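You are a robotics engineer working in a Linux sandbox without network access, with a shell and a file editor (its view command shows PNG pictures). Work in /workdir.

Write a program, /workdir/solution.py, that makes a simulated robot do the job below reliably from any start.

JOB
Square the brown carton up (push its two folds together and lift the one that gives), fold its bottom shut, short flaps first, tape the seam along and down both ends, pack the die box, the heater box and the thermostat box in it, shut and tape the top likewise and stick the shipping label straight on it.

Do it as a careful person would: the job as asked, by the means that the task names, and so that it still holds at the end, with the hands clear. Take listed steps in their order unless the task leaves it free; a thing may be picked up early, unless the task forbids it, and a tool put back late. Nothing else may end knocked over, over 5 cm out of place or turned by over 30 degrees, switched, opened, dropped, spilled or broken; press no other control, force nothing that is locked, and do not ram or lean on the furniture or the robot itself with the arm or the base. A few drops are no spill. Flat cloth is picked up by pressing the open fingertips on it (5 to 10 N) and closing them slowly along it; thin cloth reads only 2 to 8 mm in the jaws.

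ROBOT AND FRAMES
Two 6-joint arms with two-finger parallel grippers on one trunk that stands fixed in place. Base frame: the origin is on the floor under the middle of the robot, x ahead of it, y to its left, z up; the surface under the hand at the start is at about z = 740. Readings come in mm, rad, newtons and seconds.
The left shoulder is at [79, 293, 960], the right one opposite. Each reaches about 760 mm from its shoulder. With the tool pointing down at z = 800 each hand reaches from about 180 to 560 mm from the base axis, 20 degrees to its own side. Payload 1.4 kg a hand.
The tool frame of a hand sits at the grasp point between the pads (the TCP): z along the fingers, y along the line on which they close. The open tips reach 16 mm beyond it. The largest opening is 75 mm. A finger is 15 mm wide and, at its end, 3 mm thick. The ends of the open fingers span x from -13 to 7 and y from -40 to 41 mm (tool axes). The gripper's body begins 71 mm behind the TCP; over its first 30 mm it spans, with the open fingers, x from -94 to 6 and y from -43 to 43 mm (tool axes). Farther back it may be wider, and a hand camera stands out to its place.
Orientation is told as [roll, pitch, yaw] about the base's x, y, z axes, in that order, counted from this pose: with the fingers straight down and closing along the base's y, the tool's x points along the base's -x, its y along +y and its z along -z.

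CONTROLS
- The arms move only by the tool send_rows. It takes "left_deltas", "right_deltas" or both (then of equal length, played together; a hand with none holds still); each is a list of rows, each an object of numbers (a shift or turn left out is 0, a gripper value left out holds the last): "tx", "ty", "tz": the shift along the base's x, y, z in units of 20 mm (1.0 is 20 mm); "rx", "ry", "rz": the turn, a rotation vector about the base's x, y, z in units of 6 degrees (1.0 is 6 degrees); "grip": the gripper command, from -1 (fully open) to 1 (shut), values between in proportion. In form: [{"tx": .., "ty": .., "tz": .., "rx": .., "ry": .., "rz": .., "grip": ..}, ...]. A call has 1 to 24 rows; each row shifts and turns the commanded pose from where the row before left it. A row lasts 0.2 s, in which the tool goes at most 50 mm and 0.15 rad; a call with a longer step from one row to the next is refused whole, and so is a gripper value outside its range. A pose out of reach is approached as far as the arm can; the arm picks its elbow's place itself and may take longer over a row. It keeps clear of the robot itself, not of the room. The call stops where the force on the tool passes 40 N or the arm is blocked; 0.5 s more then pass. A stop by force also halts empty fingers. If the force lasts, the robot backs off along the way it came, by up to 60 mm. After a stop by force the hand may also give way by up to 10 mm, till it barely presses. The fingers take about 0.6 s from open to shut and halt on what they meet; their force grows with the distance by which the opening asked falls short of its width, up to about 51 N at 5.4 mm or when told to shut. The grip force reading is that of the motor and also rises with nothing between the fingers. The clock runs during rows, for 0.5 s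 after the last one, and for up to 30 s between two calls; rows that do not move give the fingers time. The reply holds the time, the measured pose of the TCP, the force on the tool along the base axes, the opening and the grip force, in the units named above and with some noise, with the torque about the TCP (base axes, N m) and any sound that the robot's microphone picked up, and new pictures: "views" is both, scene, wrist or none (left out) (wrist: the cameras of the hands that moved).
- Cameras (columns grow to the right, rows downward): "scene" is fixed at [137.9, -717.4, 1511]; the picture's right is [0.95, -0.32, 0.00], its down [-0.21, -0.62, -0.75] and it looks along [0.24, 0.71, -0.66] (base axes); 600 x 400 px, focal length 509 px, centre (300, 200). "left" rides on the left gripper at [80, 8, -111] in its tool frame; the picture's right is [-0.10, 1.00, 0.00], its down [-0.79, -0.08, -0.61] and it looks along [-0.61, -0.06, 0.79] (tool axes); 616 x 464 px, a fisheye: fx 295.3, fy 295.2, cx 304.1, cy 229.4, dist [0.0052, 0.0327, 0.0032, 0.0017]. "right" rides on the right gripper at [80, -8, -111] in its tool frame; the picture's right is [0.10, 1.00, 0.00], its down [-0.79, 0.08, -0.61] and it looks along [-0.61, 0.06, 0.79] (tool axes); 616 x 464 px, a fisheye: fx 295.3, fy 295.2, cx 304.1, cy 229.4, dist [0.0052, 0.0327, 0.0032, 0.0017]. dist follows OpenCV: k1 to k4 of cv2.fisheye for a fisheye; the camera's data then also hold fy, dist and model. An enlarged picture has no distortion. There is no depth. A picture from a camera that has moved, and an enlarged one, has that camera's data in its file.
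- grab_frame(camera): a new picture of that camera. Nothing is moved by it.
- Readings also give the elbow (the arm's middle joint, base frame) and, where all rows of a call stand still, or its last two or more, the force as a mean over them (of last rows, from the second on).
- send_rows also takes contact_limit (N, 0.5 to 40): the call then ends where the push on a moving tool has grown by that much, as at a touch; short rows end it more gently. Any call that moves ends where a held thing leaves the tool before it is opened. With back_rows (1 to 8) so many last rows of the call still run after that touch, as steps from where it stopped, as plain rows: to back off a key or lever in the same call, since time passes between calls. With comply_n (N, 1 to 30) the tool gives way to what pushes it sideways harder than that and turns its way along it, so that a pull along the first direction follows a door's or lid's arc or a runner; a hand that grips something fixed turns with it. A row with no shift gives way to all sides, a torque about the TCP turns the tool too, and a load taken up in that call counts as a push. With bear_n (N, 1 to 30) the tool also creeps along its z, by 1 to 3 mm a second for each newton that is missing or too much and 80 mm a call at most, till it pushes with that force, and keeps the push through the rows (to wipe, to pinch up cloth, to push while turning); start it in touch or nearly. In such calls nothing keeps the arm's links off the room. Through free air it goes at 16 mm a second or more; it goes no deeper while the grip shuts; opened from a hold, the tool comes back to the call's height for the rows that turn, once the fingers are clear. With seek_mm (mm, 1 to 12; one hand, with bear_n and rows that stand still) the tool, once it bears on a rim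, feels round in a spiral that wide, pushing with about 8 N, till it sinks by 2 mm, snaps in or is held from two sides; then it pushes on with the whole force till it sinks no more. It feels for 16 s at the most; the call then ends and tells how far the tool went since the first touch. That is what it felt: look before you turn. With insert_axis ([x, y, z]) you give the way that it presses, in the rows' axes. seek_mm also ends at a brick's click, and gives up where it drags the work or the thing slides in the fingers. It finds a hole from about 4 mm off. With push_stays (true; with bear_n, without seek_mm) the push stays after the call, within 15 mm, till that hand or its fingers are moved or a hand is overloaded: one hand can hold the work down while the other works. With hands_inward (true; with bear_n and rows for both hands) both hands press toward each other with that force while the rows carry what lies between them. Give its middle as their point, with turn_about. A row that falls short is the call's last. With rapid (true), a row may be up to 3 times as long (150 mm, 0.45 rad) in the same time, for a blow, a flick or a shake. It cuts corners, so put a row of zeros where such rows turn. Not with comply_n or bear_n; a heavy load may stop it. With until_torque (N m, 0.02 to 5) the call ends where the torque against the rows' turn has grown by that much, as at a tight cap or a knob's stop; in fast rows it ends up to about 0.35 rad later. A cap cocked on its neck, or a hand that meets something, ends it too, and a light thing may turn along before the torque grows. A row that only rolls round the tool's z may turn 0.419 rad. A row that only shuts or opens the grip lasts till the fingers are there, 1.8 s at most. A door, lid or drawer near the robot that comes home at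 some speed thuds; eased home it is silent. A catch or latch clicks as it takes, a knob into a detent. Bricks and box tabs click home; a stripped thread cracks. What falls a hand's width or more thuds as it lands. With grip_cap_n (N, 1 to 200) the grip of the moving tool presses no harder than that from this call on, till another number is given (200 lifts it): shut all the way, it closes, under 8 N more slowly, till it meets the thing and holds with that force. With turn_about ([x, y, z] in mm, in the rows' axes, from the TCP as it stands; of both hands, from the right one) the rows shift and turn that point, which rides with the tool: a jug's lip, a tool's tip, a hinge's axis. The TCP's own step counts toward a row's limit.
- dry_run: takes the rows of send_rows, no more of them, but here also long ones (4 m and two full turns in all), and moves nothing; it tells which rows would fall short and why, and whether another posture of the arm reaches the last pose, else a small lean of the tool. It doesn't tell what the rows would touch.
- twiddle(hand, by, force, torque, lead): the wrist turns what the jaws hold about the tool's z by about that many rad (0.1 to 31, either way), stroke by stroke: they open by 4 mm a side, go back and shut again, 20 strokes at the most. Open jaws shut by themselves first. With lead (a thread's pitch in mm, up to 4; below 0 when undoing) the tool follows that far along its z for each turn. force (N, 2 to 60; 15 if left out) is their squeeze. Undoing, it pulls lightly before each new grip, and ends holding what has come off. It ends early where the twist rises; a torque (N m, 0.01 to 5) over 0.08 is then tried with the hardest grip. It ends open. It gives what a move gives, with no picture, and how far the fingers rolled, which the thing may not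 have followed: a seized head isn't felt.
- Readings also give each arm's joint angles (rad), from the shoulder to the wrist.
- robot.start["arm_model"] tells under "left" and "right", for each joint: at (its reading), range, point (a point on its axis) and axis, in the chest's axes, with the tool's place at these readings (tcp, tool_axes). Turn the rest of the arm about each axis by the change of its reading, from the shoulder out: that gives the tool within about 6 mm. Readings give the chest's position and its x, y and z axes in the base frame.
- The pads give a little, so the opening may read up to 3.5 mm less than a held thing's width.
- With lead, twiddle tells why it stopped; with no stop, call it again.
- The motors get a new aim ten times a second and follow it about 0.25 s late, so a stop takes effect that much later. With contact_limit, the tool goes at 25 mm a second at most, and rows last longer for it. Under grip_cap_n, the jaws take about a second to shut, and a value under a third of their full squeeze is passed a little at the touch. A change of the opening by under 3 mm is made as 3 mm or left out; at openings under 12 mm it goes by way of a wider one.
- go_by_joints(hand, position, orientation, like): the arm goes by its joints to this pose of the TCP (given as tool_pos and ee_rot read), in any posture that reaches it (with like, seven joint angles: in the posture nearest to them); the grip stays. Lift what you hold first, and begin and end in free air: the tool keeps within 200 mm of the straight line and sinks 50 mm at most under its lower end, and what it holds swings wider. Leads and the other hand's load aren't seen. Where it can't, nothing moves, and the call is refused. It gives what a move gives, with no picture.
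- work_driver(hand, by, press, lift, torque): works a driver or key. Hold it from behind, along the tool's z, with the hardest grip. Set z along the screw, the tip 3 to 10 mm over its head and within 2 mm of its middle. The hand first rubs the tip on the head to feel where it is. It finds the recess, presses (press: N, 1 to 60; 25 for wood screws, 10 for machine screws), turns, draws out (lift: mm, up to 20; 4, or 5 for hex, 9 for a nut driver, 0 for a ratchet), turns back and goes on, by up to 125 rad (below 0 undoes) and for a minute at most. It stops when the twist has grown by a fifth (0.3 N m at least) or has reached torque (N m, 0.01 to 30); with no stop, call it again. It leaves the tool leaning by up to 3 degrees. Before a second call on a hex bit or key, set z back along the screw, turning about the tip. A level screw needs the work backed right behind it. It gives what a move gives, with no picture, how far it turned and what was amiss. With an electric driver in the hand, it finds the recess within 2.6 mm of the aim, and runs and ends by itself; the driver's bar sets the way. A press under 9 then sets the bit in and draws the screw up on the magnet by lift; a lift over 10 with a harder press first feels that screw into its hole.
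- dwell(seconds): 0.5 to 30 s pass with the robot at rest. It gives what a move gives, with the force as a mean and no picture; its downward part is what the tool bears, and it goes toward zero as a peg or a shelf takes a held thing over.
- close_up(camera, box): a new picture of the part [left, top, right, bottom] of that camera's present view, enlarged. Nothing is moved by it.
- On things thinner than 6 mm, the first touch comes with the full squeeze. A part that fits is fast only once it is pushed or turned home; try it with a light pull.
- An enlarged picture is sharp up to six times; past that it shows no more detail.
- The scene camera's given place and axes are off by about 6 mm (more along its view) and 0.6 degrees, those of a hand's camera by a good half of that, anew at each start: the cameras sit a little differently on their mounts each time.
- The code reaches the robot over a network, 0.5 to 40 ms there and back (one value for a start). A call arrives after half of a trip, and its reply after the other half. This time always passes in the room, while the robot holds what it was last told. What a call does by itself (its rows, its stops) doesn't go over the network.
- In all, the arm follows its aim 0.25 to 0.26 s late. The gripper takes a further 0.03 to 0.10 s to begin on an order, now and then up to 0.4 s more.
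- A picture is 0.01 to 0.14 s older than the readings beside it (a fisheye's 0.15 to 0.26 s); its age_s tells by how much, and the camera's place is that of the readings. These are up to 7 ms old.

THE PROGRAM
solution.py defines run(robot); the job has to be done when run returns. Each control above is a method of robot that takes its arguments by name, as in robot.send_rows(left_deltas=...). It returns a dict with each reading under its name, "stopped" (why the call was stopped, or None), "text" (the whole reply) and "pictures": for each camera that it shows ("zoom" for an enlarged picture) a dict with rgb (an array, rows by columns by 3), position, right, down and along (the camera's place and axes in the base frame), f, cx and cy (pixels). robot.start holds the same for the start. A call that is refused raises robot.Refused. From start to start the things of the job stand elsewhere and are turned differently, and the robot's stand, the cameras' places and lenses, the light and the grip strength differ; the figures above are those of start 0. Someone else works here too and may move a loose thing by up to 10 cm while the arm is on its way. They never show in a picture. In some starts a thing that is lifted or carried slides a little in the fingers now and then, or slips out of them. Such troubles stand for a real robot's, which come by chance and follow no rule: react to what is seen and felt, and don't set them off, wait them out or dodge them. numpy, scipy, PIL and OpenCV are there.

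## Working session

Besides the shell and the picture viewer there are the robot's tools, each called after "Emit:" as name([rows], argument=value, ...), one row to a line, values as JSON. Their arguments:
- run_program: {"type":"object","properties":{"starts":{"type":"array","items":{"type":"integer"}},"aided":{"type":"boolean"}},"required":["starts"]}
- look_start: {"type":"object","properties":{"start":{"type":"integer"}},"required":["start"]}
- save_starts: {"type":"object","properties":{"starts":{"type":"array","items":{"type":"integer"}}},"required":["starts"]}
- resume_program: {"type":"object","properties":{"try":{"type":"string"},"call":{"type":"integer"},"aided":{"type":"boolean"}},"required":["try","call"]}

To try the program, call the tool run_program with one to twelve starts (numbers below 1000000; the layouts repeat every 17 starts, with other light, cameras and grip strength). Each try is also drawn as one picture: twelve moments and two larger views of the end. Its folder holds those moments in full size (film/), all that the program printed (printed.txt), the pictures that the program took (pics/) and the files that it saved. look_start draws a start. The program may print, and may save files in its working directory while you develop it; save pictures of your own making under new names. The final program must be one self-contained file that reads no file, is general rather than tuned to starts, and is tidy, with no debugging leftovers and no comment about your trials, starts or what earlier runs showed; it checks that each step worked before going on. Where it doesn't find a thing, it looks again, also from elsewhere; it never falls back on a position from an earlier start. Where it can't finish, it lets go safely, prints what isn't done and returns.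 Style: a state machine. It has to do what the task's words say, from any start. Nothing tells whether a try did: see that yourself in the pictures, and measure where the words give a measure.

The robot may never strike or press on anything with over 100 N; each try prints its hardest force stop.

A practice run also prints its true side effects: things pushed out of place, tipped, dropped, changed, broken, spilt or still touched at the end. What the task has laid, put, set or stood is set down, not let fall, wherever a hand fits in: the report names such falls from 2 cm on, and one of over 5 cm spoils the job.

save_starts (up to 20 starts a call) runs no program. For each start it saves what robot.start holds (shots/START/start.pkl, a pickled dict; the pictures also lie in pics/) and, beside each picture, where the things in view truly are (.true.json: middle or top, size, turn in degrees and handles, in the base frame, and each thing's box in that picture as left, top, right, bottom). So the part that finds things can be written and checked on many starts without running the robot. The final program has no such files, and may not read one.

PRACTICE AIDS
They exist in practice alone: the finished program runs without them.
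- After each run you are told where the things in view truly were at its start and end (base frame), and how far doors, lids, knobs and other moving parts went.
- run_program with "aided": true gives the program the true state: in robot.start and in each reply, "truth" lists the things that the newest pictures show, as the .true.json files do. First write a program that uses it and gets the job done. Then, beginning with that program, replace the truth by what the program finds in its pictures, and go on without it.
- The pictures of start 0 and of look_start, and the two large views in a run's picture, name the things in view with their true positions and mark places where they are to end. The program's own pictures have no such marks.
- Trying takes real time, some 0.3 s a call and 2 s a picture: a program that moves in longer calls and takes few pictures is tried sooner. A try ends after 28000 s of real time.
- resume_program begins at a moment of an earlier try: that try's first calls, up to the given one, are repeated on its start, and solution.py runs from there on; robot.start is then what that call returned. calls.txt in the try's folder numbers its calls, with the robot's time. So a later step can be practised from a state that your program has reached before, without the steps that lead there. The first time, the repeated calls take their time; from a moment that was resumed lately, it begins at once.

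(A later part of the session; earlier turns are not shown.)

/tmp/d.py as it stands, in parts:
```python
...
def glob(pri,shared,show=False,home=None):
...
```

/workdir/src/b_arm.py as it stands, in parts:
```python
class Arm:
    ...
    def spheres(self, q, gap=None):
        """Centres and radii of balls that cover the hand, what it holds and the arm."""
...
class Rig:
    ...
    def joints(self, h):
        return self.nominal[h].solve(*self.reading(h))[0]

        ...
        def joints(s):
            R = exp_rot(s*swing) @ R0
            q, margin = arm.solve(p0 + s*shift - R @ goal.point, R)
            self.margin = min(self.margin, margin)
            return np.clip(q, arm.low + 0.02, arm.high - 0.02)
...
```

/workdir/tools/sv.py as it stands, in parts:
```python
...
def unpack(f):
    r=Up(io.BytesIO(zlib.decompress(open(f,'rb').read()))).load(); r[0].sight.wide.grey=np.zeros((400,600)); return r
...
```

```bash
cd /workdir; sed -n 330,453p src/h_job.py; awk '/=== square_up/{c++} c>=1' runs/109_start17/log.txt | grep -v "pic#" | sed 's/<square_up:[0-9]*//' | cut -c1-175 | sed -n 1,200p | grep -n "" | sed -n '1,8p;40,125p'
```

```text
    def square_up(self):
        """Opens the carton, unless it shows to be open."""
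        carton = self.carton
        self.sight.locate('carton')
        carton.skews = ()
        if carton.x[3] > 70:
            return 'stand_up'
        if carton.x[3] < 9:
            carton.x[3], carton.doubt[3] = 2, 0
            clear = self.space.distance(self.squaring_room(carton.x[:3]), ['carton']).min() > 14
            if not clear or (np.abs(carton.x[:3] - self.flat_place) > V(30, 25, 7)).any():
                self.shift_carton(self.flat_place, V(12, 8, 5))
        elif self.space.distance(self.squaring_room(carton.x[:3] + V(*(70 - 70*cosd(carton.x[3]))*carton.axes[:2, 0], 0)), ['carton']).min() < 5:
            return self.push_back()
        u = carton.axes[:, 0]
        anchor, hinge = self.touch_folds(u)
        try:
            self.lift_fold(anchor, hinge, u)
            self.overbend(anchor, hinge, u)
        finally:
            carton.x[:2], carton.skews, carton.doubt[3] = (anchor + 103*u)[:2], (85, 58, 30, 2), 12
            self.lose_sight(carton.place + 30*u, (320, 250, 150))
        return 'square_up'

    def push_back(self):
        """Pushes the half open carton by its left fold to where the left hand has room."""
        carton = self.carton
        u = carton.axes[:, 0]
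        start = carton.place - (114 + 70*cosd(carton.x[3]))*u + 2*EZ
        end = start + max(30, (on_table(self.flat_place) - 170*toward(self.flat_place[2]) - start) @ u)*u
        axes = rz(carton.x[2]) @ self.lean(LEFT, (12, 4, -4), [(start + up*EZ, carton.x[2]) for up in (0, 90)], [(end, carton.x[2])])
        self.space.approach(left=Goal(start + 90*EZ, axes, 0))
        self.sight.recheck('carton', LEFT)
        self.rig.move(left=[Goal(start - 4*EZ, push=TOUCH), Goal(start, push=TOUCH), Goal(end, push=2*u), Goal(end - 15*u + 60*EZ)], speed=60)
        carton.x[:2] += (end - start)[:2]
        carton.skews = (carton.x[3],)
        return 'square_up'

    def slanted(self, h, degrees):
        return squaring_axes(self.carton.x, h, degrees)

    def touch_folds(self, u):
        """Plants the left fingers behind the left fold and sets the right ones to the right fold, at just its height.

        Returns where the left ones are, and the crease about which the right ones then swing."""
        rig, carton = self.rig, self.carton
        half, rise = 100 + 70*cosd(carton.x[3]), 140*(sind(carton.x[3]) - sind(2))

        def tips(height, **how):
            return {LEFT: Goal(carton.place - (half + 12)*u + height*EZ, self.slanted(LEFT, -28), 0, **how),
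                    RIGHT: Goal(carton.place + (half + 16)*u + (height + rise)*EZ, self.slanted(RIGHT, 25), 0, **how)}
        self.space.approach(**tips(70))
        self.sight.recheck('carton', *HANDS)
        rig.move(**tips(22), settle=2)
        rig.move(**tips(-7, push=TOUCH), speed=60)
        expect(rig.lag(LEFT)[2] < 16, "the left hand doesn't get down to the table", 'take_stock')
        level = rig.where(RIGHT)[2] + 0.32*rig.force(RIGHT)[2] + self.fold_height if carton.flat else TABLE + rise
        foot, aim = rig.where(LEFT)*FLAT, level
        rig.move(left=Goal(rig.where(LEFT), push=-7*EZ))
        for _ in range(4):
            rig.move(right=Goal(foot + (2*half + 26)*u + aim*EZ), speed=40, settle=0.8)
            rig.move(right=Goal(foot + (2*half - 12)*u + aim*EZ, push=TOUCH), speed=25)
            anchor, start = rig.where(LEFT), rig.where(RIGHT)
            if abs(level - start[2]) < 1.2 or not carton.flat:
                break
            aim += 0.8*(level - start[2])
        return anchor, start - 140*(cosd(carton.x[3])*u + sind(carton.x[3])*EZ)

    def lift_fold(self, anchor, hinge, u):
        """Pushes the folds together and lifts the right one, till the walls are past square."""
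        rig, skew = self.rig, self.carton.x[3]

        def push(angle, force):
            at = hinge + 140*(cosd(angle)*u + sind(angle)*EZ)
            line = unit(at - anchor)
            return (Goal(R=self.slanted(LEFT, -max(28, angle - 60)), push=max(0, force - 4)*line - 7*EZ),
                    Goal(at, self.slanted(RIGHT, 25 + 0.3*min(angle, 40)), push=-force*line))

        def go(*steps):
            for left, right in (push(*step) for step in steps if step[0] >= skew):
                rig.move(left=left, right=right, speed=60)
            return norm(rig.where(RIGHT) - rig.where(LEFT))
        if self.carton.flat:
            for force in (8, 16):
                span = go((skew, force))
                if span < 325:
                    self.fold_height -= 1.8
                    raise Trouble('the fingers slip over the fold')
            if span - go((8, 16), (15, 16), (25, 12)) < 2.5:
                go((12, 12), (skew, 8), (skew, 0))
                self.fold_height += 1.3
                raise Trouble("the carton doesn't open")
        go((25, 5), (40, 4), (55, 2), (70, 2), (85, 2), (100, 2))
        expect(norm(rig.lag(RIGHT)) < 25, "the fold doesn't rise")

    def overbend(self, anchor, hinge, u):
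        """Hooks the right fingers over the raised fold and holds the walls well past square, so that they stay up."""
        rig, corner = self.rig, hinge + 140*(cosd(100)*u + sind(100)*EZ) + 3*(EZ - u)

        def over(at, slant, beyond=20):
            return Goal(at + rot(cross(EZ, u), slant - 17) @ (2*u - beyond*EZ), self.slanted(RIGHT, slant) @ rot(EY, 0.6*slant - 12), push=TOUCH)

        def swing(radius, *angles):
            rig.move(right=[over(corner - 144*EZ + radius*(cosd(a)*u + sind(a)*EZ), -25) for a in angles], speed=60)
        rig.move(right=[over(corner, 20, 8), over(corner - 3*u, 0, 14), over(corner - 12*u - 6*EZ, -25)], speed=40)
        rig.move(left=[Goal(anchor + 12*(EZ - u), push=TOUCH), Goal(anchor + 110*EZ - 90*u), Goal(anchor + 170*EZ - 200*u)], speed=100)
        swing(140, 105, 120, 132, 141)
        rig.call('dwell', seconds=20)
        swing(144, 135, 120, 105, 90, 75)
        rig.move(right=Goal(corner + 70*u + 41*EZ))

    def stand_up(self):
        """Stands the lying carton on its far end."""
        carton = self.carton
        self.sight.locate('carton')
        if carton.form.lying:
            self.roll_carton(38 if carton.form.lower_shut else 33, 33, self.bench, carton.form._replace(lying=False))
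            self.sight.locate('carton')
            expect(not carton.form.lying, "the carton doesn't stand")
        carton.forms, carton.doubt[3:] = [], (4, 3, 3, 3, 3)
        self.folded = self.taped = 0
        self.done.add('square the carton up')
        return 'find_box' if carton.form.lower_shut else 'fold_short_flap'

1:=== square_up call 81 t135
2:   LOCATE carton x=[ 364. -163.  -30.    2.    0.    0.    0.    0.] err=[-0.7 -0.7 -0.4]
3:   LOCATE carton x=[ 364. -163.  -30.    2.    0.    0.    0.    0.] err=[-0.8 -0.7 -0.5]
4:[84] t141 clamp:1330<shift_carton:1403 | l [428 -48 809] e[-6.4 -4.2 -1.4] r1 F[1 0 0] g0
5:[85] t144 clamp:1330<shift_carton:1403 | r [ 290 -283 813] e[-2.9 -0.1 2.9] r1 F[ 2 -1 -2] g0
6:   RECHECK carton x=[ 364. -162.  -31.    2.    0.    0.    0.    0.] err=[-0.   0.3 -1.2] m0.99 s0.17 n214
7:[89] t147 clamp:1332<shift_carton:1403 | l [432 -47 763] e[ 1.1 1.6 -1.9] r0 F[ 2 -1 0] g0 | r [ 296 -277 765] e[-0.1 0.7 -0.1] r0 F[-0 1 0] g0
8:[89] t147 clamp:1332<shift_carton:1403 | l [432 -47 763] e[ 1.1 1.6 -1.9] r0 F[ 2 -1 0] g0 | r [ 296 -277 765] e[-0.1 0.7 -0.1] r0 F[-0 1 0] g0
40:=== square_up call 121 t191
41:[122] t193 back_off:1589<recover:1690 | l [336 203 813] e[ 1.9 -0.5 1.2] r1 F[-0 -1 -1] g0 | r [ 329 -213 857] e[-0.1 3.7 2 ] r1 F[ 0 2 -1] g0
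42:   LOCATE carton x=[324. -39. -92.   2.   0.   0.   0.   0.] err=[-1.  -0.4 -0.6]
43:   LOCATE carton x=[324. -40. -92.   2.   0.   0.   0.   0.] err=[-0.8 -0.6 -0.6]
44:[125] t197 clamp:1330<shift_carton:1403 | l [331 149 809] e[-0.9 0.5 -0.6] r1 F[-3 1 0] g0 | r [ 316 -226 809] e[-0.7 1.6 -1.1] r0 F[-4 -0 0] g0
45:   RECHECK carton x=[322. -38. -92.   2.   0.   0.   0.   0.] err=[-3.2  1.5 -0.1] m1.00 s0.72 n349
46:[128] t198 clamp:1332<shift_carton:1403 | l [332 143 766] e[0.5 1.1 0.6] r1 F[0 1 2] g0 | r [ 317 -223 766] e[ 0.5 -2 1 ] r0 F[ 0 -0 0] g0
47:[129] t200 clamp:1334<shift_carton:1403 | l [330 142 740] e[-1.2 -0.3 6 ] r0 F[0 2 9] g0 | r [ 316 -222 742] e[-0.7 -0.8 8.1] r0 F[ 0 -3 12] g0
48:[130] t202 clamp:1337<shift_carton:1403 | l [331 143 740] e[-1.1 0.4 -0.7] r1 F[1 1 2] g0 | r [ 319 -198 746] e[ 0.9 -6.7 -1 ] r1 F[-2 -4 2] g0
49:[131] t204 clamp:1338<shift_carton:1403 | l [330 141 741] e[-1.3 -1.7 -0.1] r1 F[2 7 0] g0 | r [ 321 -197 746] e[ 3.2 2 -0.6] r1 F[-1 -6 0] g0
50:[132] t206 clamp:1347<shift_carton:1403 | l [324 121 741] e[-1.3 0.1 0.3] r1 F[-0 1 1] g0 | r [ 326 -223 745] e[ 1.5 -1.7 -1.7] r0 F[0 0 2] g0
51:[133] t207 clamp:1349<shift_carton:1403 | l [327 129 745] e[ 2.3 -2.7 1.1] r1 F[ 2 -1 -1] g0 | r [ 324 -233 750] e[-1.5 -0.8 -0.1] r1 F[ 1 0 -1] g0
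52:[134] t208 clamp:1350<shift_carton:1403 | l [326 136 810] e[ 0.8 -2.4 -0.5] r0 F[-1 -1 -2] g0 | r [ 327 -239 816] e[ 2.2 -1.1 -0.9] r1 F[-0 0 -1] g0
53:   LOCATE carton x=[325. -52. -90.   2.   0.   0.   0.   0.] err=[-1.  -0.8 -0.2]
54:[136] t210 touch_folds:1973 | l [326 132 810] e[0.7 1.5 0.2] r1 F[ 3 -1 -1] g0 | r [ 325 -240 809] e[-0.2 -2.6 -0.6] r1 F[ 2 -0 -1] g0
55:   RECHECK carton x=[328. -51. -90.   2.   0.   0.   0.   0.] err=[ 1.1 -0.1 -0.1] m0.99 s0.63 n255
56:[140] t213 touch_folds:1975 | l [326 131 761] e[-1.7 0.2 -1 ] r1 F[-2 -0 1] g0
57:[140] t213 touch_folds:1975 | l [326 131 761] e[-1.7 0.2 -1 ] r1 F[-2 -0 1] g0 | r [ 328 -237 761] e[ 0.1 0.5 -1 ] r1 F[0 0 1] g0
58:[141] t214 touch_folds:1976 | l [327 131 741] e[-0.8 0.1 7.9] r1 F[0 2 9] g0 | r [ 325 -237 741] e[-2.6 0.4 8.1] r1 F[ 1 -4 10] g0
59:[142] t215 touch_folds:1980 | l [327 133 740] e[ 0.1 1.6 -0.5] r1 F[ 2 -3 3] g0
60:[144] t218 touch_folds:1982 | r [ 328 -234 750] e[0.9 1.4 1.2] r0 F[ 1 -1 -1] g0
61:[145] t219 touch_folds:1982 | r [ 329 -235 750] e[ 1.6 -0.1 1 ] r0 F[ 0 -1 0] g0
62:[146] t220 touch_folds:1982 | r [ 328 -235 750] e[ 0.8 -0.2 0.5] r0 F[ 0 -0 2] g0
63:[146] t220 touch_folds:1982 | r [ 328 -235 750] e[ 0.8 -0.2 0.5] r0 F[ 0 -0 2] g0
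64:[147] t222 touch_folds:1983 | r [ 328 -210 748] e[ 1.1 -13.5 -0.9] r2 F[ 3 -5 1] g0
65:[148] t223 lift_fold:2006 | l [326 130 741] e[-0.9 -0.7 0.1] r1 F[1 2 3] g0 | r [ 327 -210 749] e[-1.1 0.8 0.3] r0 F[-2 -6 2] g0
66:[149] t224 lift_fold:2006 | l [325 129 742] e[-1.5 -2.3 0.8] r1 F[ 3 10 4] g0 | r [ 327 -208 749] e[-1.2 2.6 0.8] r1 F[ -2 -14 1] g0
67:[150] t225 lift_fold:2010 | l [325 129 742] e[-1.5 -2.3 0.9] r1 F[2 9 3] g0 | r [ 327 -206 766] e[-0.8 3 3 ] r1 F[ 0 -14 -1] g0
68:[151] t226 lift_fold:2010 | l [325 129 742] e[-1.5 -2.3 0.9] r1 F[3 9 2] g0 | r [ 327 -203 783] e[-0.9 2.9 3.2] r1 F[ 0 -14 -0] g0
69:[152] t228 lift_fold:2010 | l [325 130 742] e[-1.1 -1.3 0.6] r1 F[2 5 2] g0 | r [ 328 -193 809] e[-0.3 4.7 6.1] r2 F[ 1 -11 2] g0
70:[153] t229 lift_fold:2014 | l [326 132 741] e[-0.5 1.1 -0.3] r1 F[ 3 -1 3] g0 | r [ 328 -193 809] e[0.2 4.1 6.5] r2 F[-0 -5 -1] g0
71:[154] t230 lift_fold:2014 | l [327 133 740] e[-0 2.5 -0.5] r1 F[ 2 -1 3] g0 | r [ 329 -182 834] e[ 1.1 -4.5 0.3] r1 F[ 0 -5 -1] g0
72:[155] t232 lift_fold:2014 | l [326 133 740] e[-0.3 2.4 -0.5] r1 F[ 2 -2 2] g0 | r [ 328 -155 857] e[-0.3 -3.7 -0.7] r1 F[-0 -3 -1] g0
73:[156] t234 lift_fold:2014 | l [326 133 740] e[-0.3 2.4 -0.5] r1 F[ 3 -1 3] g0 | r [ 329 -122 875] e[ 0.7 -3.4 0.5] r1 F[ 0 -3 1] g0
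74:[157] t235 lift_fold:2014 | l [326 133 740] e[-0.3 2.5 -0.6] r1 F[ 1 -3 2] g0 | r [329 -85 887] e[ 1.3 -1.8 4.2] r1 F[-2 -3 1] g0
75:[158] t237 lift_fold:2014 | l [326 134 741] e[-0.5 3 -0.4] r1 F[0 2 9] g0 | r [329 -45 885] e[0.8 1.1 3.2] r1 F[-2 -3 2] g0
76:[159] t239 overbend:2026 | r [332 -45 886] e[ 4 1.6 21.3] r2 F[-2 -2 7] g0
77:[160] TEXT ['the left forearm leant on something, up to 29 N', 'stopped in row 14 (left hand): the arm was blocked; the commanded pose is now the measured one']
78:[160] t243 overbend:2027 | l [331 282 885] e[0 0 0] r0 F[0 0 0] g0
79:TROUBLE the left hand was stopped: stopped in row 14 (left hand): the arm was blocked; the commanded pose is now the measured one ['square_up:1940', 'overbend:2027', 'move:237
80:=== square_up call 160 t243
81:[161] t245 back_off:1589<recover:1690 MARGIN1 | l [339 283 982] e[ 6.7 0.9 -2.5] r2 F[-0 -1 -2] g0 | r [ 342 -124 985] e[ 6.1 -3.7 27.1] r4 F[ 1 3 -0] g0
82:   REALIGN {'left'}
83:   LOCATE carton x=[327.  29. -89.  52.   0.   0.   0.   0.] err=[-0.  -0.  -0.8]
84:[164] t249 push_back:1953 | l [324 187 834] e[-0.2 0.7 1.8] r1 F[1 0 1] g0
85:   RECHECK carton x=[324.  31. -89.  54.   0.   0.   0.   0.] err=[-2.8  2.  -0.3] m0.72 s0.32 n99
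86:[166] t255 push_back:1955 | l [327 134 801] e[ 1.5 -1.2 -0.8] r1 F[-1 0 -1] g0
87:=== square_up call 166 t255
88:[167] t258 make_way:759<seek:1204<locate:1210<square_up | l [465 284 883] e[-0.4 0.2 -3.6] r1 F[ 0 0 -2] g0 | r [ 441 -134 1259] e[11.7 0.7 7.4] r2 F[-2 0 -1] g0
89:   LOCATE carton x=[328. -31. -91.  47.   0.   0.   0.   0.] err=[-1.2  1.2 -0.6]
90:[169] t261 touch_folds:1973 | l [332 130 811] e[2.8 2.2 0.9] r0 F[-0 -0 1] g0 | r [ 316 -194 917] e[-9.7 0.8 8.4] r2 F[-0 0 1] g0
91:   RECHECK carton x=[326. -32. -91.  47.   0.   0.   0.   0.] err=[-2.6  0.5 -0.8] m0.94 s0.55 n258
92:[173] t264 touch_folds:1975 | l [327 127 761] e[-1.4 -0.5 -0.6] r0 F[-3 1 1] g0 | r [ 318 -196 855] e[-6.8 -0.4 -4.9] r1 F[-3 -1 1] g0
93:[174] t265 touch_folds:1975 | r [ 323 -195 858] e[-1.6 0 -1.7] r0 F[-2 1 -1] g0
94:[175] t266 touch_folds:1975 | r [ 325 -195 860] e[0.4 0.3 0.1] r0 F[-2 -0 -0] g0
95:[175] t266 touch_folds:1975 | l [327 127 761] e[-1.6 -0.2 -0.6] r0 F[-2 -0 0] g0 | r [ 325 -195 860] e[0.4 0.3 0.1] r0 F[-2 -0 -0] g0
96:[176] t267 touch_folds:1976 | l [329 128 741] e[0.8 0.4 8.1] r0 F[-1 3 10] g0 | r [ 324 -196 832] e[-0.7 -0.4 0.8] r0 F[-0 0 2] g0
97:[177] t268 touch_folds:1980 | l [330 130 741] e[ 1.3 1.9 -0.4] r1 F[-0 -1 2] g0
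98:[179] t270 touch_folds:1982 | r [ 325 -193 837] e[-0.8 -0 -1.1] r1 F[-3 1 -0] g0
99:[180] t271 touch_folds:1982 | r [ 327 -194 840] e[ 1.7 -0.6 1.8] r0 F[ 3 1 -0] g0
100:[181] t272 touch_folds:1982 | r [ 325 -193 838] e[-0.1 0.2 -0.5] r1 F[ 2 -1 -1] g0
101:[181] t272 touch_folds:1982 | r [ 325 -193 838] e[-0.1 0.2 -0.5] r1 F[ 2 -1 -1] g0
102:[182] t275 touch_folds:1983 | r [ 327 -158 837] e[ 1.2 -3.4 -1.5] r1 F[-2 -2 1] g0
103:[183] t276 lift_fold:2014 | l [330 130 741] e[ 1.4 2.3 -0.5] r1 F[-1 -2 1] g0 | r [ 328 -142 848] e[ 0.3 1.5 -0.7] r1 F[-0 -0 1] g0
104:[184] t278 lift_fold:2014 | l [330 130 741] e[ 1.4 2.3 -0.4] r1 F[-0 -1 1] g0 | r [ 331 -110 863] e[ 3.8 0.9 -2.3] r1 F[ 0 -1 -2] g0
105:[185] t279 lift_fold:2014 | l [330 130 741] e[ 1.5 2.4 -0.4] r1 F[-0 -2 2] g0 | r [329 -76 869] e[ 0.9 -0.8 -4.5] r1 F[-1 -3 0] g0
106:[186] t281 lift_fold:2014 | l [329 130 741] e[ 0.3 2.4 -0.3] r1 F[0 2 9] g0 | r [327 -45 864] e[-1.7 -5.9 -8.3] r2 F[-3 -4 1] g0
107:[187] t284 overbend:2026 | r [328 -47 860] e[-0.2 -8.7 4.5] r5 F[-0 -4 4] g0
108:[188] TEXT ['the left forearm leant on something, up to 30 N']
109:[188] t288 overbend:2027 | l [310 289 916] e[-22.4 -40.6 5.3] r9 F[-2 -8 -1] g0
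110:[189] TEXT ['the left forearm leant on something, up to 28 N']
111:[189] t291 swing:2025<overbend:2028 | r [329 28 829] e[ -0.4 -29.8 24.1] r8 F[-1 -7 9] g0
112:[191] TEXT ['the left forearm leant on something, up to 29 N']
113:[191] t316 swing:2025<overbend:2030 | r [334 -88 854] e[ 5.8 0.1 -2.1] r3 F[2 3 0] g0
114:[192] TEXT ['the left forearm leant on something, up to 28 N']
115:[192] t317 overbend:2031 | r [ 336 -101 916] e[ 8.7 4.9 -0.3] r3 F[ 1 0 -1] g0
116:=== square_up call 192 t317
117:[193] TEXT ['the left forearm leant on something, up to 42 N', 'hardest press of base, trunk or arm so far: 42 N', 'stopped in row 4 (left hand): the arm was blocked (forearm 
118:[193] t318 make_way:759<seek:1204<locate:1210<square_up | l [306 290 918] e[0 0 0] r0 F[ 1 -1 -0] g0 | r [ 337 -103 926] e[0 0 0] r0 F[-1 -1 -1] g0
119:TROUBLE the left and right hand was stopped: stopped in row 4 (left hand): the arm was blocked (forearm on something outside); the commanded pose is now the measured one ['squ
120:=== square_up call 193 t318
121:[194] TEXT ['the left forearm leant on something, up to 30 N', 'hardest press of base, trunk or arm so far: 42 N', 'stopped in row 5 (left hand): the arm was blocked; the comm
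122:[194] t320 back_off:1589<recover:1690 MARGIN-18 | l [301 288 932] e[0 0 0] r0 F[ 1 -0 1] g0 | r [ 338 -129 920] e[0 0 0] r0 F[-1 -0 -1] g0
123:TROUBLE the left and right hand was stopped: stopped in row 5 (left hand): the arm was blocked; the commanded pose is now the measured one ['recover:1690', 'back_off:1589', 'm
124:=== square_up call 194 t320
125:[195] TEXT ['the left forearm leant on something, up to 35 N', 'hardest press of base, trunk or arm so far: 42 N', 'stopped in row 6 (left hand): the arm was blocked; the comm
```

View /workdir/runs/109_start17/film.png

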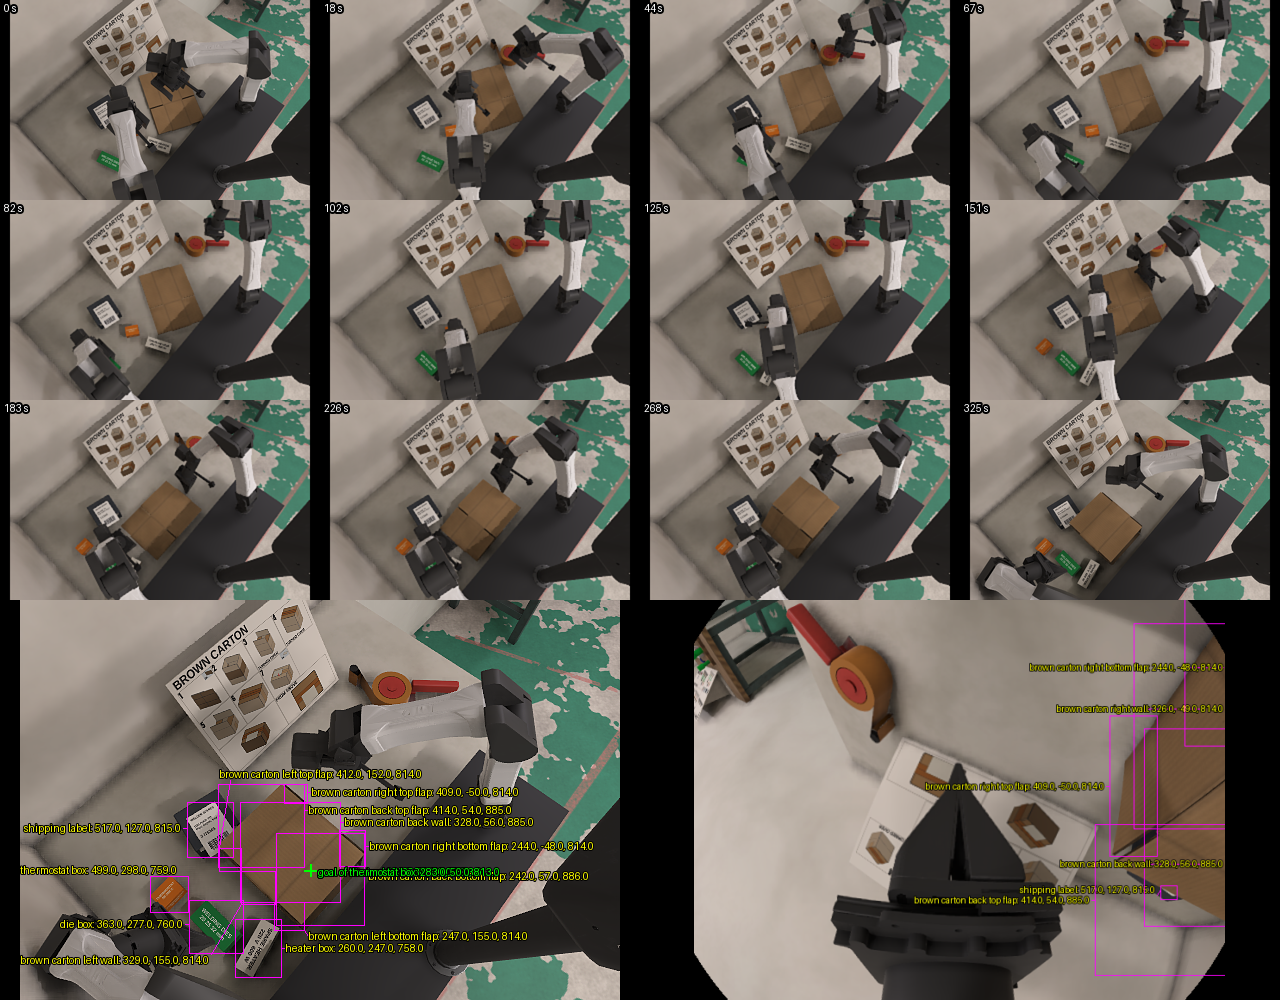

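```bash
cd /workdir && cat > /tmp/t.py <<'EOF'
exec(open('/workdir/tools/sv.py').read())
for f in ('0160','0193'):
    J,st=unpack(glob.glob(f'runs/109_start17/ck_{f}*')[0])
    a=J.rig.arm[LEFT]; c,r=a.spheres(J.rig.joints(LEFT)); k=(c[:,1]+r).argmax(); print(k,len(c),c[k],r[k],J.left_end,J.flat_place,J.bench, J.fold_height)
EOF
python /tmp/t.py; awk '/=== square_up/{c++} c==1' runs/109_start17/log.txt | grep -v "pic#" | sed 's/<square_up:[0-9]*//' | cut -c1-175 | tail -15;  grep -n "===\|TROUBLE" runs/109_start26/log.txt | cut -c1-120 | sed -n '1,9p;20,50p'; awk '/=== tape_end/{c++} c==1' runs/109_start26/log.txt | grep -v "pic#" | cut -c1-200 | tail -22
```

```text
46 57 [ 438.3  438.1 1028.3] 16.0 340 [325. -50. -90.] [ 385. -125.] 5.0
46 57 [ 445.7  441.1 1033.9] 16.0 340 [325. -50. -90.] [ 385. -125.] 5.0
[107] t176 clamp:1350<shift_carton:1403 | l [326 141 814] e[ 0.9 2.7 -2.1] r1 F[-1 -0 -2] g0 | r [ 330 -236 815] e[ 5.1 2.2 -0.3] r1 F[-1 1 -1] g0
   LOCATE carton x=[324. -49. -91.   2.   0.   0.   0.   0.] err=[-0.6 -0.4 -0.5]
[109] t178 touch_folds:1973 | l [329 133 810] e[0.7 0.5 0.2] r1 F[ 2 -1 -0] g0 | r [ 319 -236 809] e[ 0.1 -0.5 -1 ] r1 F[0 1 1] g0
   RECHECK carton x=[326. -49. -92.   2.   0.   0.   0.   0.] err=[ 1.9  0.5 -0.7] m1.00 s0.63 n254
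[113] t181 touch_folds:1975 | l [331 133 761] e[ 0.1 -0.2 -1.4] r0 F[-2 -0 1] g0 | r [ 320 -234 762] e[-0.9 0.7 -0.2] r0 F[-1 0 1] g0
[113] t181 touch_folds:1975 | l [331 133 761] e[ 0.1 -0.2 -1.4] r0 F[-2 -0 1] g0 | r [ 320 -234 762] e[-0.9 0.7 -0.2] r0 F[-1 0 1] g0
[114] t182 touch_folds:1976 | l [333 133 741] e[ 2.3 -0.3 8 ] r1 F[-0 2 9] g0 | r [ 319 -234 741] e[-2.4 0.8 7.9] r1 F[-2 -2 11] g0
[115] t183 touch_folds:1980 | l [334 134 741] e[ 1 0.9 -0.3] r1 F[-1 -3 2] g0
[117] t186 touch_folds:1982 | r [ 324 -233 752] e[ 1 -0.1 0.8] r0 F[ 1 -0 -2] g0
[118] t186 touch_folds:1982 | r [ 321 -233 751] e[-2 0.1 -0.4] r0 F[ 1 -0 -1] g0
[119] t187 touch_folds:1982 | r [ 322 -233 751] e[-1.4 0.1 -0.3] r0 F[-0 0 -1] g0
[119] t187 touch_folds:1982 | r [ 322 -233 751] e[-1.4 0.1 -0.3] r0 F[-0 0 -1] g0
[120] t190 touch_folds:1983 | r [ 327 -197 752] e[ 3 -2.1 1.1] r1 F[ 2 -0 -1] g0
[121] t191 lift_fold:2006 | l [333 133 741] e[0.1 0.1 0.3] r0 F[-1 -0 0] g0 | r [ 331 -174 765] e[ 3.5 23 12.9] r7 F[-1 1 0] g0
TROUBLE the fingers slip over the fold ['square_up:1939', 'lift_fold:2009']
1:=== survey call 0 t0
16:=== ready_gun call 14 t22
35:=== ready_gun call 30 t52
38:=== make_room call 31 t52
47:TROUBLE the hand doesn't get down to the thermostat box ['make_room:1918', 'move_box:1902', 'take:1521', 'grasp:1507'
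48:=== make_room call 37 t60
69:=== make_room call 55 t89
70:=== square_up call 55 t89
118:=== square_up call 98 t172
397:=== ready_gun call 320 t525
411:=== check_tape call 334 t545
416:TROUBLE shows
417:TROUBLE the tape isn't on the seam ['check_tape:2141', 'expect:30']
418:=== tape_end call 336 t554
456:TROUBLE the right hand was stopped: stopped in row 2 (right hand): the arm was blocked; the commanded pose is now th
457:=== ready_gun call 366 t605
486:=== ready_gun call 394 t655
489:=== check_tape call 395 t655
494:TROUBLE shows
495:TROUBLE the tape isn't on the seam ['check_tape:2141', 'expect:30']
496:=== tape_end call 397 t662
[241] TEXT ['heard: rip']
[241] t405 tape_end:2127 | r [ 402 -140 928] e[-1.5 3.3 4 ] r1 F[ 2 -0 6] g22
[242] TEXT ['heard: rip']
[242] t406 tape_end:2127 | r [ 384 -120 928] e[-1.4 5.6 3.8] r1 F[3 0 4] g22
[243] TEXT ['heard: rip']
[243] t408 tape_end:2127 | r [ 363 -101 928] e[-2.9 5.9 3.8] r1 F[ 3 -1 5] g22
[244] TEXT ['heard: snap']
[244] t411 tape_end:2132 | r [ 418 -154 1022] e[ 0.8 0.3 -2.2] r0 F[-2 -0 -9] g22
[246] t418 put:1564<tape_end:2133 | r [ 362 -608 777] e[-2.3 -7.2 -1.8] r4 F[-0 1 -3] g22
[248] t420 put:1565<tape_end:2133 | r [ 359 -607 783] e[ 0.5 0.1 -1.5] r0 F[ 1 -1 -4] g22
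[248] t420 put:1565<tape_end:2133 | r [ 359 -607 783] e[ 0.5 0.1 -1.5] r0 F[ 1 -1 -4] g22
[249] t421 lower:1548<put:1566<tape_end:2133 | r [ 359 -607 774] e[ 0.8 -0.1 0.9] r0 F[-0 1 -3] g22
[250] t422 lower:1548<put:1566<tape_end:2133 | r [ 361 -605 769] e[2.4 1.5 6.3] r2 F[-1 2 -0] g22
[251] t423 lower:1548<put:1566<tape_end:2133 | r [ 361 -605 769] e[2.5 1.5 5.9] r2 F[-1 2 1] g22
[252] t424 lower:1548<put:1566<tape_end:2133 | r [ 361 -605 768] e[3 2.2 5.4] r2 F[-3 3 3] g22
[253] t425 lower:1548<put:1566<tape_end:2133 | r [ 362 -604 768] e[3.7 2.7 5.2] r1 F[-2 3 2] g22
[254] t426 let_go:1558<leave:1572<put:1567<tape_end:213 | r [ 370 -599 753] e[5.2 1.5 3.5] r2 F[-2 3 4] g52
[255] t428 leave:1573<put:1567<tape_end:2133 | r [ 337 -633 828] e[ 4.6 -0.4 3.5] r2 F[ 2 1 -1] g52
=== check_tape call 255 t428
[256] t430 make_way:759<stand_aside:1277<check_tape:213 | l [ 355 187 1212] e[-1.7 -0.7 2.7] r1 F[ 0 -1 -2] g70
   LOCATE carton x=[ 389. -127.  -45.   88.    0.    0.    0.    0.] err=[-2.7  1.3 -0. ]
   SHOWS 1.0
```

View /workdir/runs/109_start26/film.png

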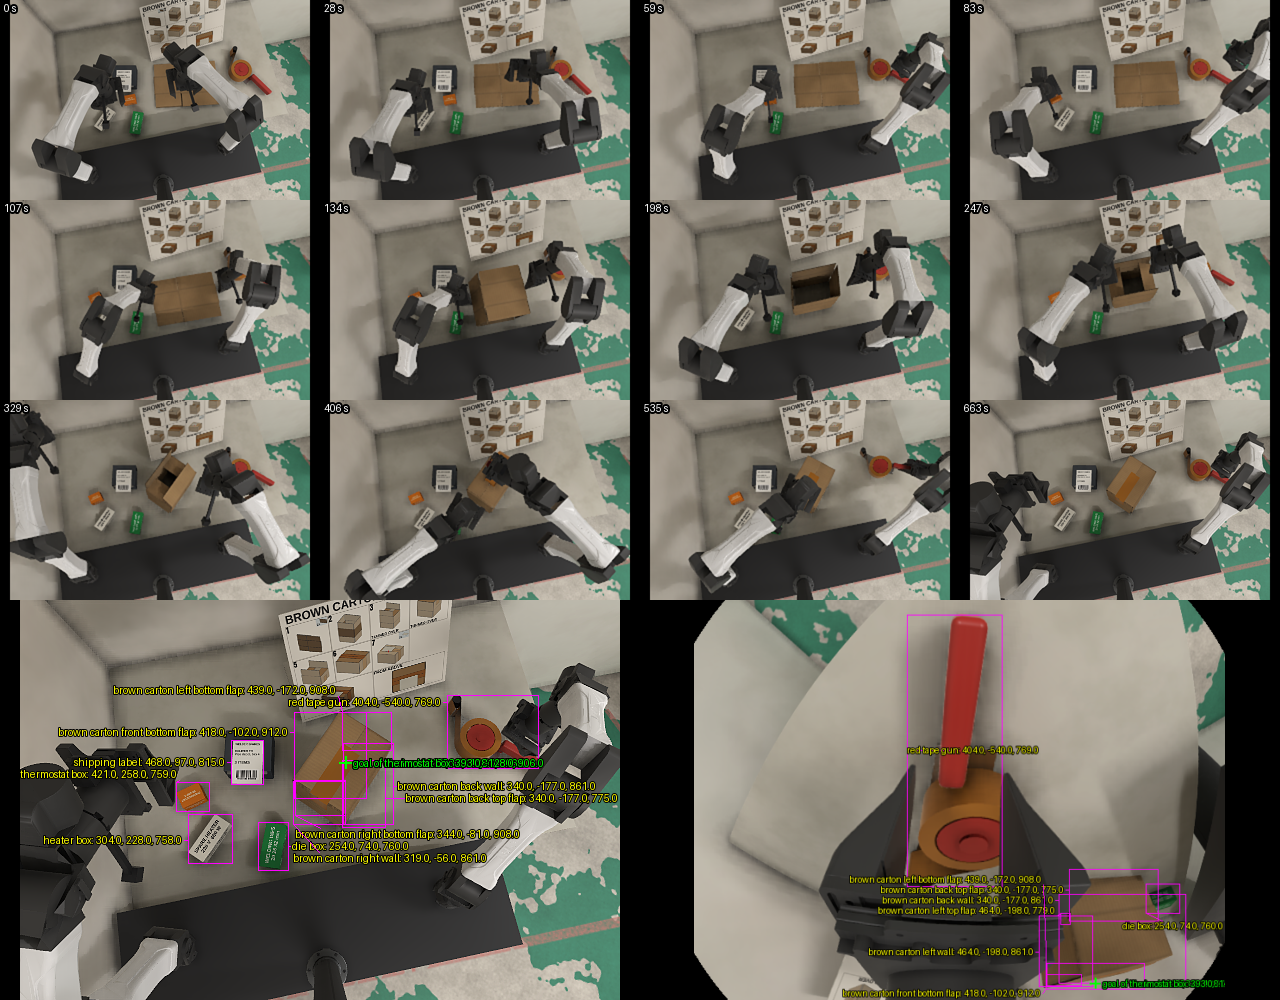

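```bash
cd /workdir && sed -n '380,397p;438,458p' runs/109_start26/log.txt | grep -v "pic#" | cut -c1-210; sed -n 38,47p runs/109_start26/log.txt | cut -c1-160; cat runs/109_start26/off.txt | tail -12; cat runs/1*/off.txt | awk '{print $3}' | sed 's/:.*//' | sort | uniq -c
```

```text
[308] t505 grasp:1502<take:1521<tape_end:2091 | r [ 363 -615 790] e[ 0.8 -0.3 -0.3] r1 F[ 0 -1 0] g52
[308] t505 grasp:1502<take:1521<tape_end:2091 | r [ 363 -615 790] e[ 0.8 -0.3 -0.3] r1 F[ 0 -1 0] g52
[309] t506 grasp:1503<take:1521<tape_end:2091 | r [ 373 -605 768] e[-0.3 -1.9 3.4] r0 F[-0 -2 4] g52
[310] t508 grasp:1508<take:1521<tape_end:2091 | r [ 379 -599 755] e[ 0.3 -2 3.1] r1 F[-1 -3 5] g22
[311] t510 take:1522<tape_end:2091 | r [ 370 -603 779] e[ -1.8 1.3 -13.9] r2 F[ 1 -1 -6] g22
[312] t512 tape_end:2104 | l [343 -88 989] e[-1.5 0.8 -0.2] r1 F[-2 3 -1] g0
[314] t520 tape_end:2104 | r [ 487 -197 1167] e[-8.8 -1.3 0.7] r2 F[ 2 -1 -4] g22
[315] t521 tape_end:2104 | l [347 -92 991] e[ 3 -3.1 1.5] r1 F[ 2 -4 2] g70
   RECHECK carton x=[ 386. -125. -220.   89.    0.    0.    0.    0.] err=[-5.2  2.2  0.1] m0.94 s0.51 n281
   HOLD tape gun [ 6.4 -0.2  0.1][ 0.   1.4 -0.1] m0.91 s0.69 n32 true y-42.0 t90 | [2.1 5.8 9.5] y-42 t89 | [0.9 2.4 5. ] y-48 t88
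[320] TEXT ['stopped in row 2 (right hand): the arm was blocked; the commanded pose is now the measured one']
[320] t525 tape_end:2108 | l [345 -90 961] e[0 0 0] r0 F[0 1 0] g70 | r [ 471 -215 834] e[0 0 0] r0 F[-1 0 -3] g22
[320] t525 tape_end:2108 | l [345 -90 961] e[0 0 0] r0 F[0 1 0] g70 | r [ 471 -215 834] e[0 0 0] r0 F[-1 0 -3] g22
TROUBLE the left and right hand was stopped: stopped in row 2 (right hand): the arm was blocked; the commanded pose is now the measured one ['tape_end:2108', 'move:2378', 'move:379', 'move:2378', 'move:370', 's
=== ready_gun call 320 t525
[352] t584 grasp:1500<take:1521<tape_end:2091 | r [ 363 -626 809] e[ 2.9 -2.6 -1.4] r1 F[ 0 -3 -0] g52
   RECHECK tape gun x=[ 409. -548.   46.] err=[-4.7 -3.2 -0.8] m0.86 s0.56 n126
[354] t585 grasp:1502<take:1521<tape_end:2091 | r [ 370 -617 791] e[1.5 1.1 0.4] r1 F[ 0 -0 2] g52
[355] t586 grasp:1503<take:1521<tape_end:2091 | r [ 379 -610 767] e[-0.7 -4.2 1.9] r1 F[-2 0 4] g52
[356] t589 grasp:1508<take:1521<tape_end:2091 | r [ 385 -601 753] e[-1.2 -1.6 1.3] r1 F[-4 2 5] g22
[357] t590 take:1522<tape_end:2091 | r [ 377 -607 777] e[ -1.6 0.5 -14 ] r1 F[ 0 -0 -5] g22
[358] t593 tape_end:2104 | l [345 -85 990] e[-2 0.9 1 ] r1 F[-2 3 -2] g0
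[360] t600 tape_end:2104 | r [ 482 -208 1164] e[-8.2 -4.8 -2.4] r2 F[ 2 0 -3] g22
[361] t601 tape_end:2104 | l [350 -88 993] e[ 2.4 -2.9 3.9] r1 F[-0 0 2] g70
   RECHECK carton x=[ 386. -125. -224.   89.    0.    0.    0.    0.] err=[-5.2  2.   0.3] m0.94 s0.49 n268
   HOLD tape gun [8.4 0.  1.5][-0.   1.6 -0. ] m0.86 s0.73 n30 true y-51.0 t89 | [ 2.7  5.  10.5] y-51 t89 | [1.5 1.4 3.7] y-57 t87
[366] TEXT ['stopped in row 2 (right hand): the arm was blocked; the commanded pose is now the measured one']
[366] t605 tape_end:2108 | r [ 466 -225 836] e[0 0 0] r0 F[-1 0 -4] g22
[366] t605 tape_end:2108 | l [347 -87 966] e[ 0 -0.6 1.7] r0 F[0 0 0] g70 | r [ 466 -225 836] e[0 0 0] r0 F[-1 0 -4] g22
TROUBLE the right hand was stopped: stopped in row 2 (right hand): the arm was blocked; the commanded pose is now the measured one ['tape_end:2108', 'move:2378', 'move:379', 'move:2378', 'move:370', 'send:406']
=== ready_gun call 366 t605
[367] t607 back_off:1589<recover:1690 | l [ 304 -45 1059] e[-1.9 2.3 11.5] r1 F[ 0 1 -1] g70 | r [ 485 -194 1141] e[11.5 2.1 0.1] r2 F[-2 -1 -7] g22
=== make_room call 31 t52
[32] pic#13 scene C[420,-150,742]y-98t0
   LOCATE thermostat box x=[375.  90. -90.] err=[-3.8  1.7  0.5]
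[33] t57 grasp:1500<take:1521<move_box:1902<make_room | l [356 91 826] e[-2.1 1.5 0.5] r1 F[0 0 0] g75
[34] pic#14 left C[420,-150,742]y-98t0
   RECHECK thermostat box x=[379.  85. -89.] err=[ 0.3 -3.1  0.7] m1.00 s1.00 n43
[35] t58 grasp:1502<take:1521<move_box:1902<make_room | l [371 83 802] e[ 1.1 -1.3 -0.1] r0 F[-3 2 0] g75
[36] t60 grasp:1503<take:1521<move_box:1902<make_room | l [376 83 792] e[-3 -2.4 18.5] r1 F[-8 2 15] g75
[37] t60 grasp:1506<take:1521<move_box:1902<make_room | l [377 83 791] e[-2.1 -2.1 17.3] r1 F[-8 0 21] g75
TROUBLE the hand doesn't get down to the thermostat box ['make_room:1918', 'move_box:1902', 'take:1521', 'grasp:1507', 'expect:30']
202 left fold:1482 73 12 12.8 0
202 right fold:1482 64 12 16.1 0
224 right tape_end:2108 51 10 5.0 0
226 left tape_end:2110 65 10 12.9 0
227 left press:1295 93 16 17.7 0
228 left press:1298 93 16 18.0 0
232 left tape_end:2119 76 11 18.9 0
233 left tape_end:2119 76 11 18.5 0
234 left tape_end:2119 76 11 18.6 0
235 left tape_end:2123 92 16 18.0 0
320 right tape_end:2108 74 15 3.0 1
366 right tape_end:2108 71 15 3.8 1
      9 back_off
     38 clamp
      7 crease_short_flaps
    177 fold
      1 let_go
     55 lift_fold
      9 lower
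      2 make_way
      1 overbend
     12 pack
     73 press
      1 swing
      1 take
    184 tape_end
```

```bash
cd /workdir && cat runs/09*/off.txt runs/1*/off.txt | awk '$7==0 && $6<6.5' | sort -k4 -n -r | head -24; echo; cat runs/09*/off.txt runs/1*/off.txt | awk '$7==1' | head -30; grep -h "tape_end:21" runs/109_start{19,24,29,32,33}/log.txt | grep " r \[" | awk '{print $3}' | sort | uniq -c | head; grep -h "tape_end:2108" runs/109_start{19,24,29,32,33,26}/log.txt | grep " r \[" | sed 's/.*| r/r/' | uniq | head -40
```

```text
193 right make_way:759 283 68 2.1 0
473 right back_off:1586 155 44 4.4 0
472 right let_go:1555 150 44 1.8 0
81 left back_off:1536 118 2 2.1 0
80 left back_off:1536 118 2 0.6 0
80 right back_off:1536 113 2 2.1 0
81 right back_off:1536 88 0 1.2 0
196 right back_off:1589 81 3 1.2 0
194 right back_off:1589 79 5 1.9 0
197 right back_off:1589 72 2 0.6 0
195 right back_off:1589 72 2 1.4 0
351 right tape_end:1998 68 12 5.9 0
272 right tape_end:1998 67 12 4.8 0
516 left clamp:1312 65 11 5.6 0
515 left clamp:1312 65 11 5.9 0
202 right tape_end:1998 64 13 5.8 0
83 left clamp:1311 63 12 4.7 0
70 right clamp:1303 63 15 5.8 0
578 left clamp:1312 63 13 3.2 0
276 right tape_end:2105 63 11 6.1 0
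577 left clamp:1312 62 13 4.7 0
559 left clamp:1347 62 11 6.2 0
271 right tape_end:1998 62 12 4.4 0
516 left clamp:1312 61 12 5.4 0

84 left clamp:1311 69 14 0.9 1
266 right tape_end:2105 81 16 3.5 1
160 left overbend:2027 62 1 0.6 1
193 left make_way:759 382 100 1.7 1
194 left back_off:1589 118 28 1.3 1
195 left back_off:1589 131 33 2.6 1
196 left back_off:1589 136 35 3.0 1
197 left back_off:1589 136 34 2.4 1
320 right tape_end:2108 74 15 3.0 1
366 right tape_end:2108 71 15 3.8 1
428 left pack:2217 157 24 9.6 1
474 left lower:1548 169 18 8.4 1
580 left clamp:1347 60 12 0.5 1
     20 leave:1573<put:1567<tape_end:2133
     20 let_go:1558<leave:1572<put:1567<tape_end:213
     75 lower:1548<put:1566<tape_end:2133
     25 press:1295<tape_end:2116
     25 press:1298<tape_end:2116
     20 put:1564<tape_end:2133
     43 put:1565<tape_end:2133
     20 tape_end:2104
     65 tape_end:2108
     20 tape_end:2115
r [ 500 -219 849] e[-2 -0.1 -0.3] r0 F[ 3 0 -3] g22
r [ 504 -219 850] e[1.6 0.4 0.6] r0 F[ 2 -0 -3] g22
r [ 509 -216 851] e[1.1 0.4 1.9] r1 F[ 1 -1 -2] g22
r [ 508 -219 850] e[ 0.7 -2.1 1.1] r0 F[-1 0 -3] g22
r [ 507 -216 850] e[-0.6 0.6 0.7] r0 F[-0 0 -3] g22
r [ 504 -224 778] e[-2.2 0.9 -2.2] r0 F[ 2 -1 -2] g22
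r [ 504 -224 778] e[-1.6 1.1 -1.7] r0 F[ 1 0 -4] g22
r [ 506 -226 779] e[-0 -1.2 -1 ] r0 F[ 1 -1 -4] g22
r [ 506 -224 781] e[0.1 1 1 ] r0 F[ 0 -0 -3] g22
r [ 487 -230 850] e[ 1 -1.9 1.1] r0 F[ 3 1 -2] g22
r [ 488 -226 849] e[ 2.2 1.5 -0.5] r0 F[ 4 1 -3] g22
r [ 484 -226 847] e[-1.8 1.2 -1.9] r0 F[ 1 1 -5] g22
r [ 492 -214 849] e[-1.9 2.4 0.3] r0 F[ 3 -1 -3] g22
r [ 492 -215 847] e[-1.7 1.4 -1.7] r0 F[-3 -1 -5] g22
r [ 491 -218 846] e[-2.8 -1.5 -2.7] r1 F[-2 -0 -7] g22
r [ 485 -224 781] e[1.5 1 1.3] r0 F[ 1 -0 -2] g22
r [ 485 -224 781] e[1.6 0.3 1.4] r0 F[ 0 -1 -3] g22
r [ 482 -224 779] e[-0.8 1 -0.9] r0 F[ 0 -1 -3] g22
r [ 493 -220 777] e[-5.3 1.4 -2.8] r1 F[ 0 -0 -2] g22
r [ 495 -222 778] e[-2.8 -0.7 -1.5] r0 F[-1 -1 -4] g22
r [ 495 -221 778] e[-2.7 -0.4 -1.7] r0 F[-2 -1 -4] g22
r [ 500 -226 848] e[-0.9 2.1 -0.8] r0 F[ 2 0 -4] g22
r [ 497 -228 847] e[-4.1 0.6 -2.3] r0 F[-2 0 -6] g22
r [ 497 -227 847] e[-3.6 0.9 -1.8] r0 F[-2 -1 -4] g22
r [ 502 -216 848] e[-1.3 -0 -1 ] r0 F[ 3 0 -2] g22
r [ 509 -222 779] e[ 0.9 0.9 -1.3] r0 F[-2 -1 -4] g22
r [ 508 -215 776] e[-4.7 4.6 -3.6] r1 F[ 3 1 -4] g22
r [ 510 -218 777] e[-2.3 1.3 -2.8] r1 F[ 3 0 -3] g22
r [ 511 -220 777] e[-1.5 -0.3 -2.8] r0 F[ 3 -0 -4] g22
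r [ 492 -224 850] e[0.6 1 1.4] r0 F[ 2 -0 -4] g22
r [ 491 -224 850] e[0.2 1.2 1.3] r0 F[ 3 0 -4] g22
r [ 493 -216 849] e[-1.7 0.1 0.4] r0 F[ 2 -0 -3] g22
r [ 485 -227 777] e[-3.8 -2.1 -2.6] r0 F[-2 -1 -4] g22
r [ 487 -226 779] e[-2 -0.7 -1.4] r0 F[-2 0 -4] g22
r [ 487 -226 777] e[-2.3 -0.7 -2.6] r0 F[-3 -0 -5] g22
r [ 470 -227 777] e[-4.1 -1 -3.2] r1 F[-0 -1 -4] g22
r [ 473 -226 779] e[-1 -0.1 -1 ] r0 F[-0 -0 -5] g22
r [ 492 -223 853] e[3.6 0.5 4.4] r1 F[-0 -1 -3] g22
r [ 488 -223 850] e[-0.8 0.7 0.8] r0 F[-3 -1 -6] g22
r [ 491 -220 849] e[ 1.2 -0.9 0.3] r0 F[ 3 -1 -4] g22
```

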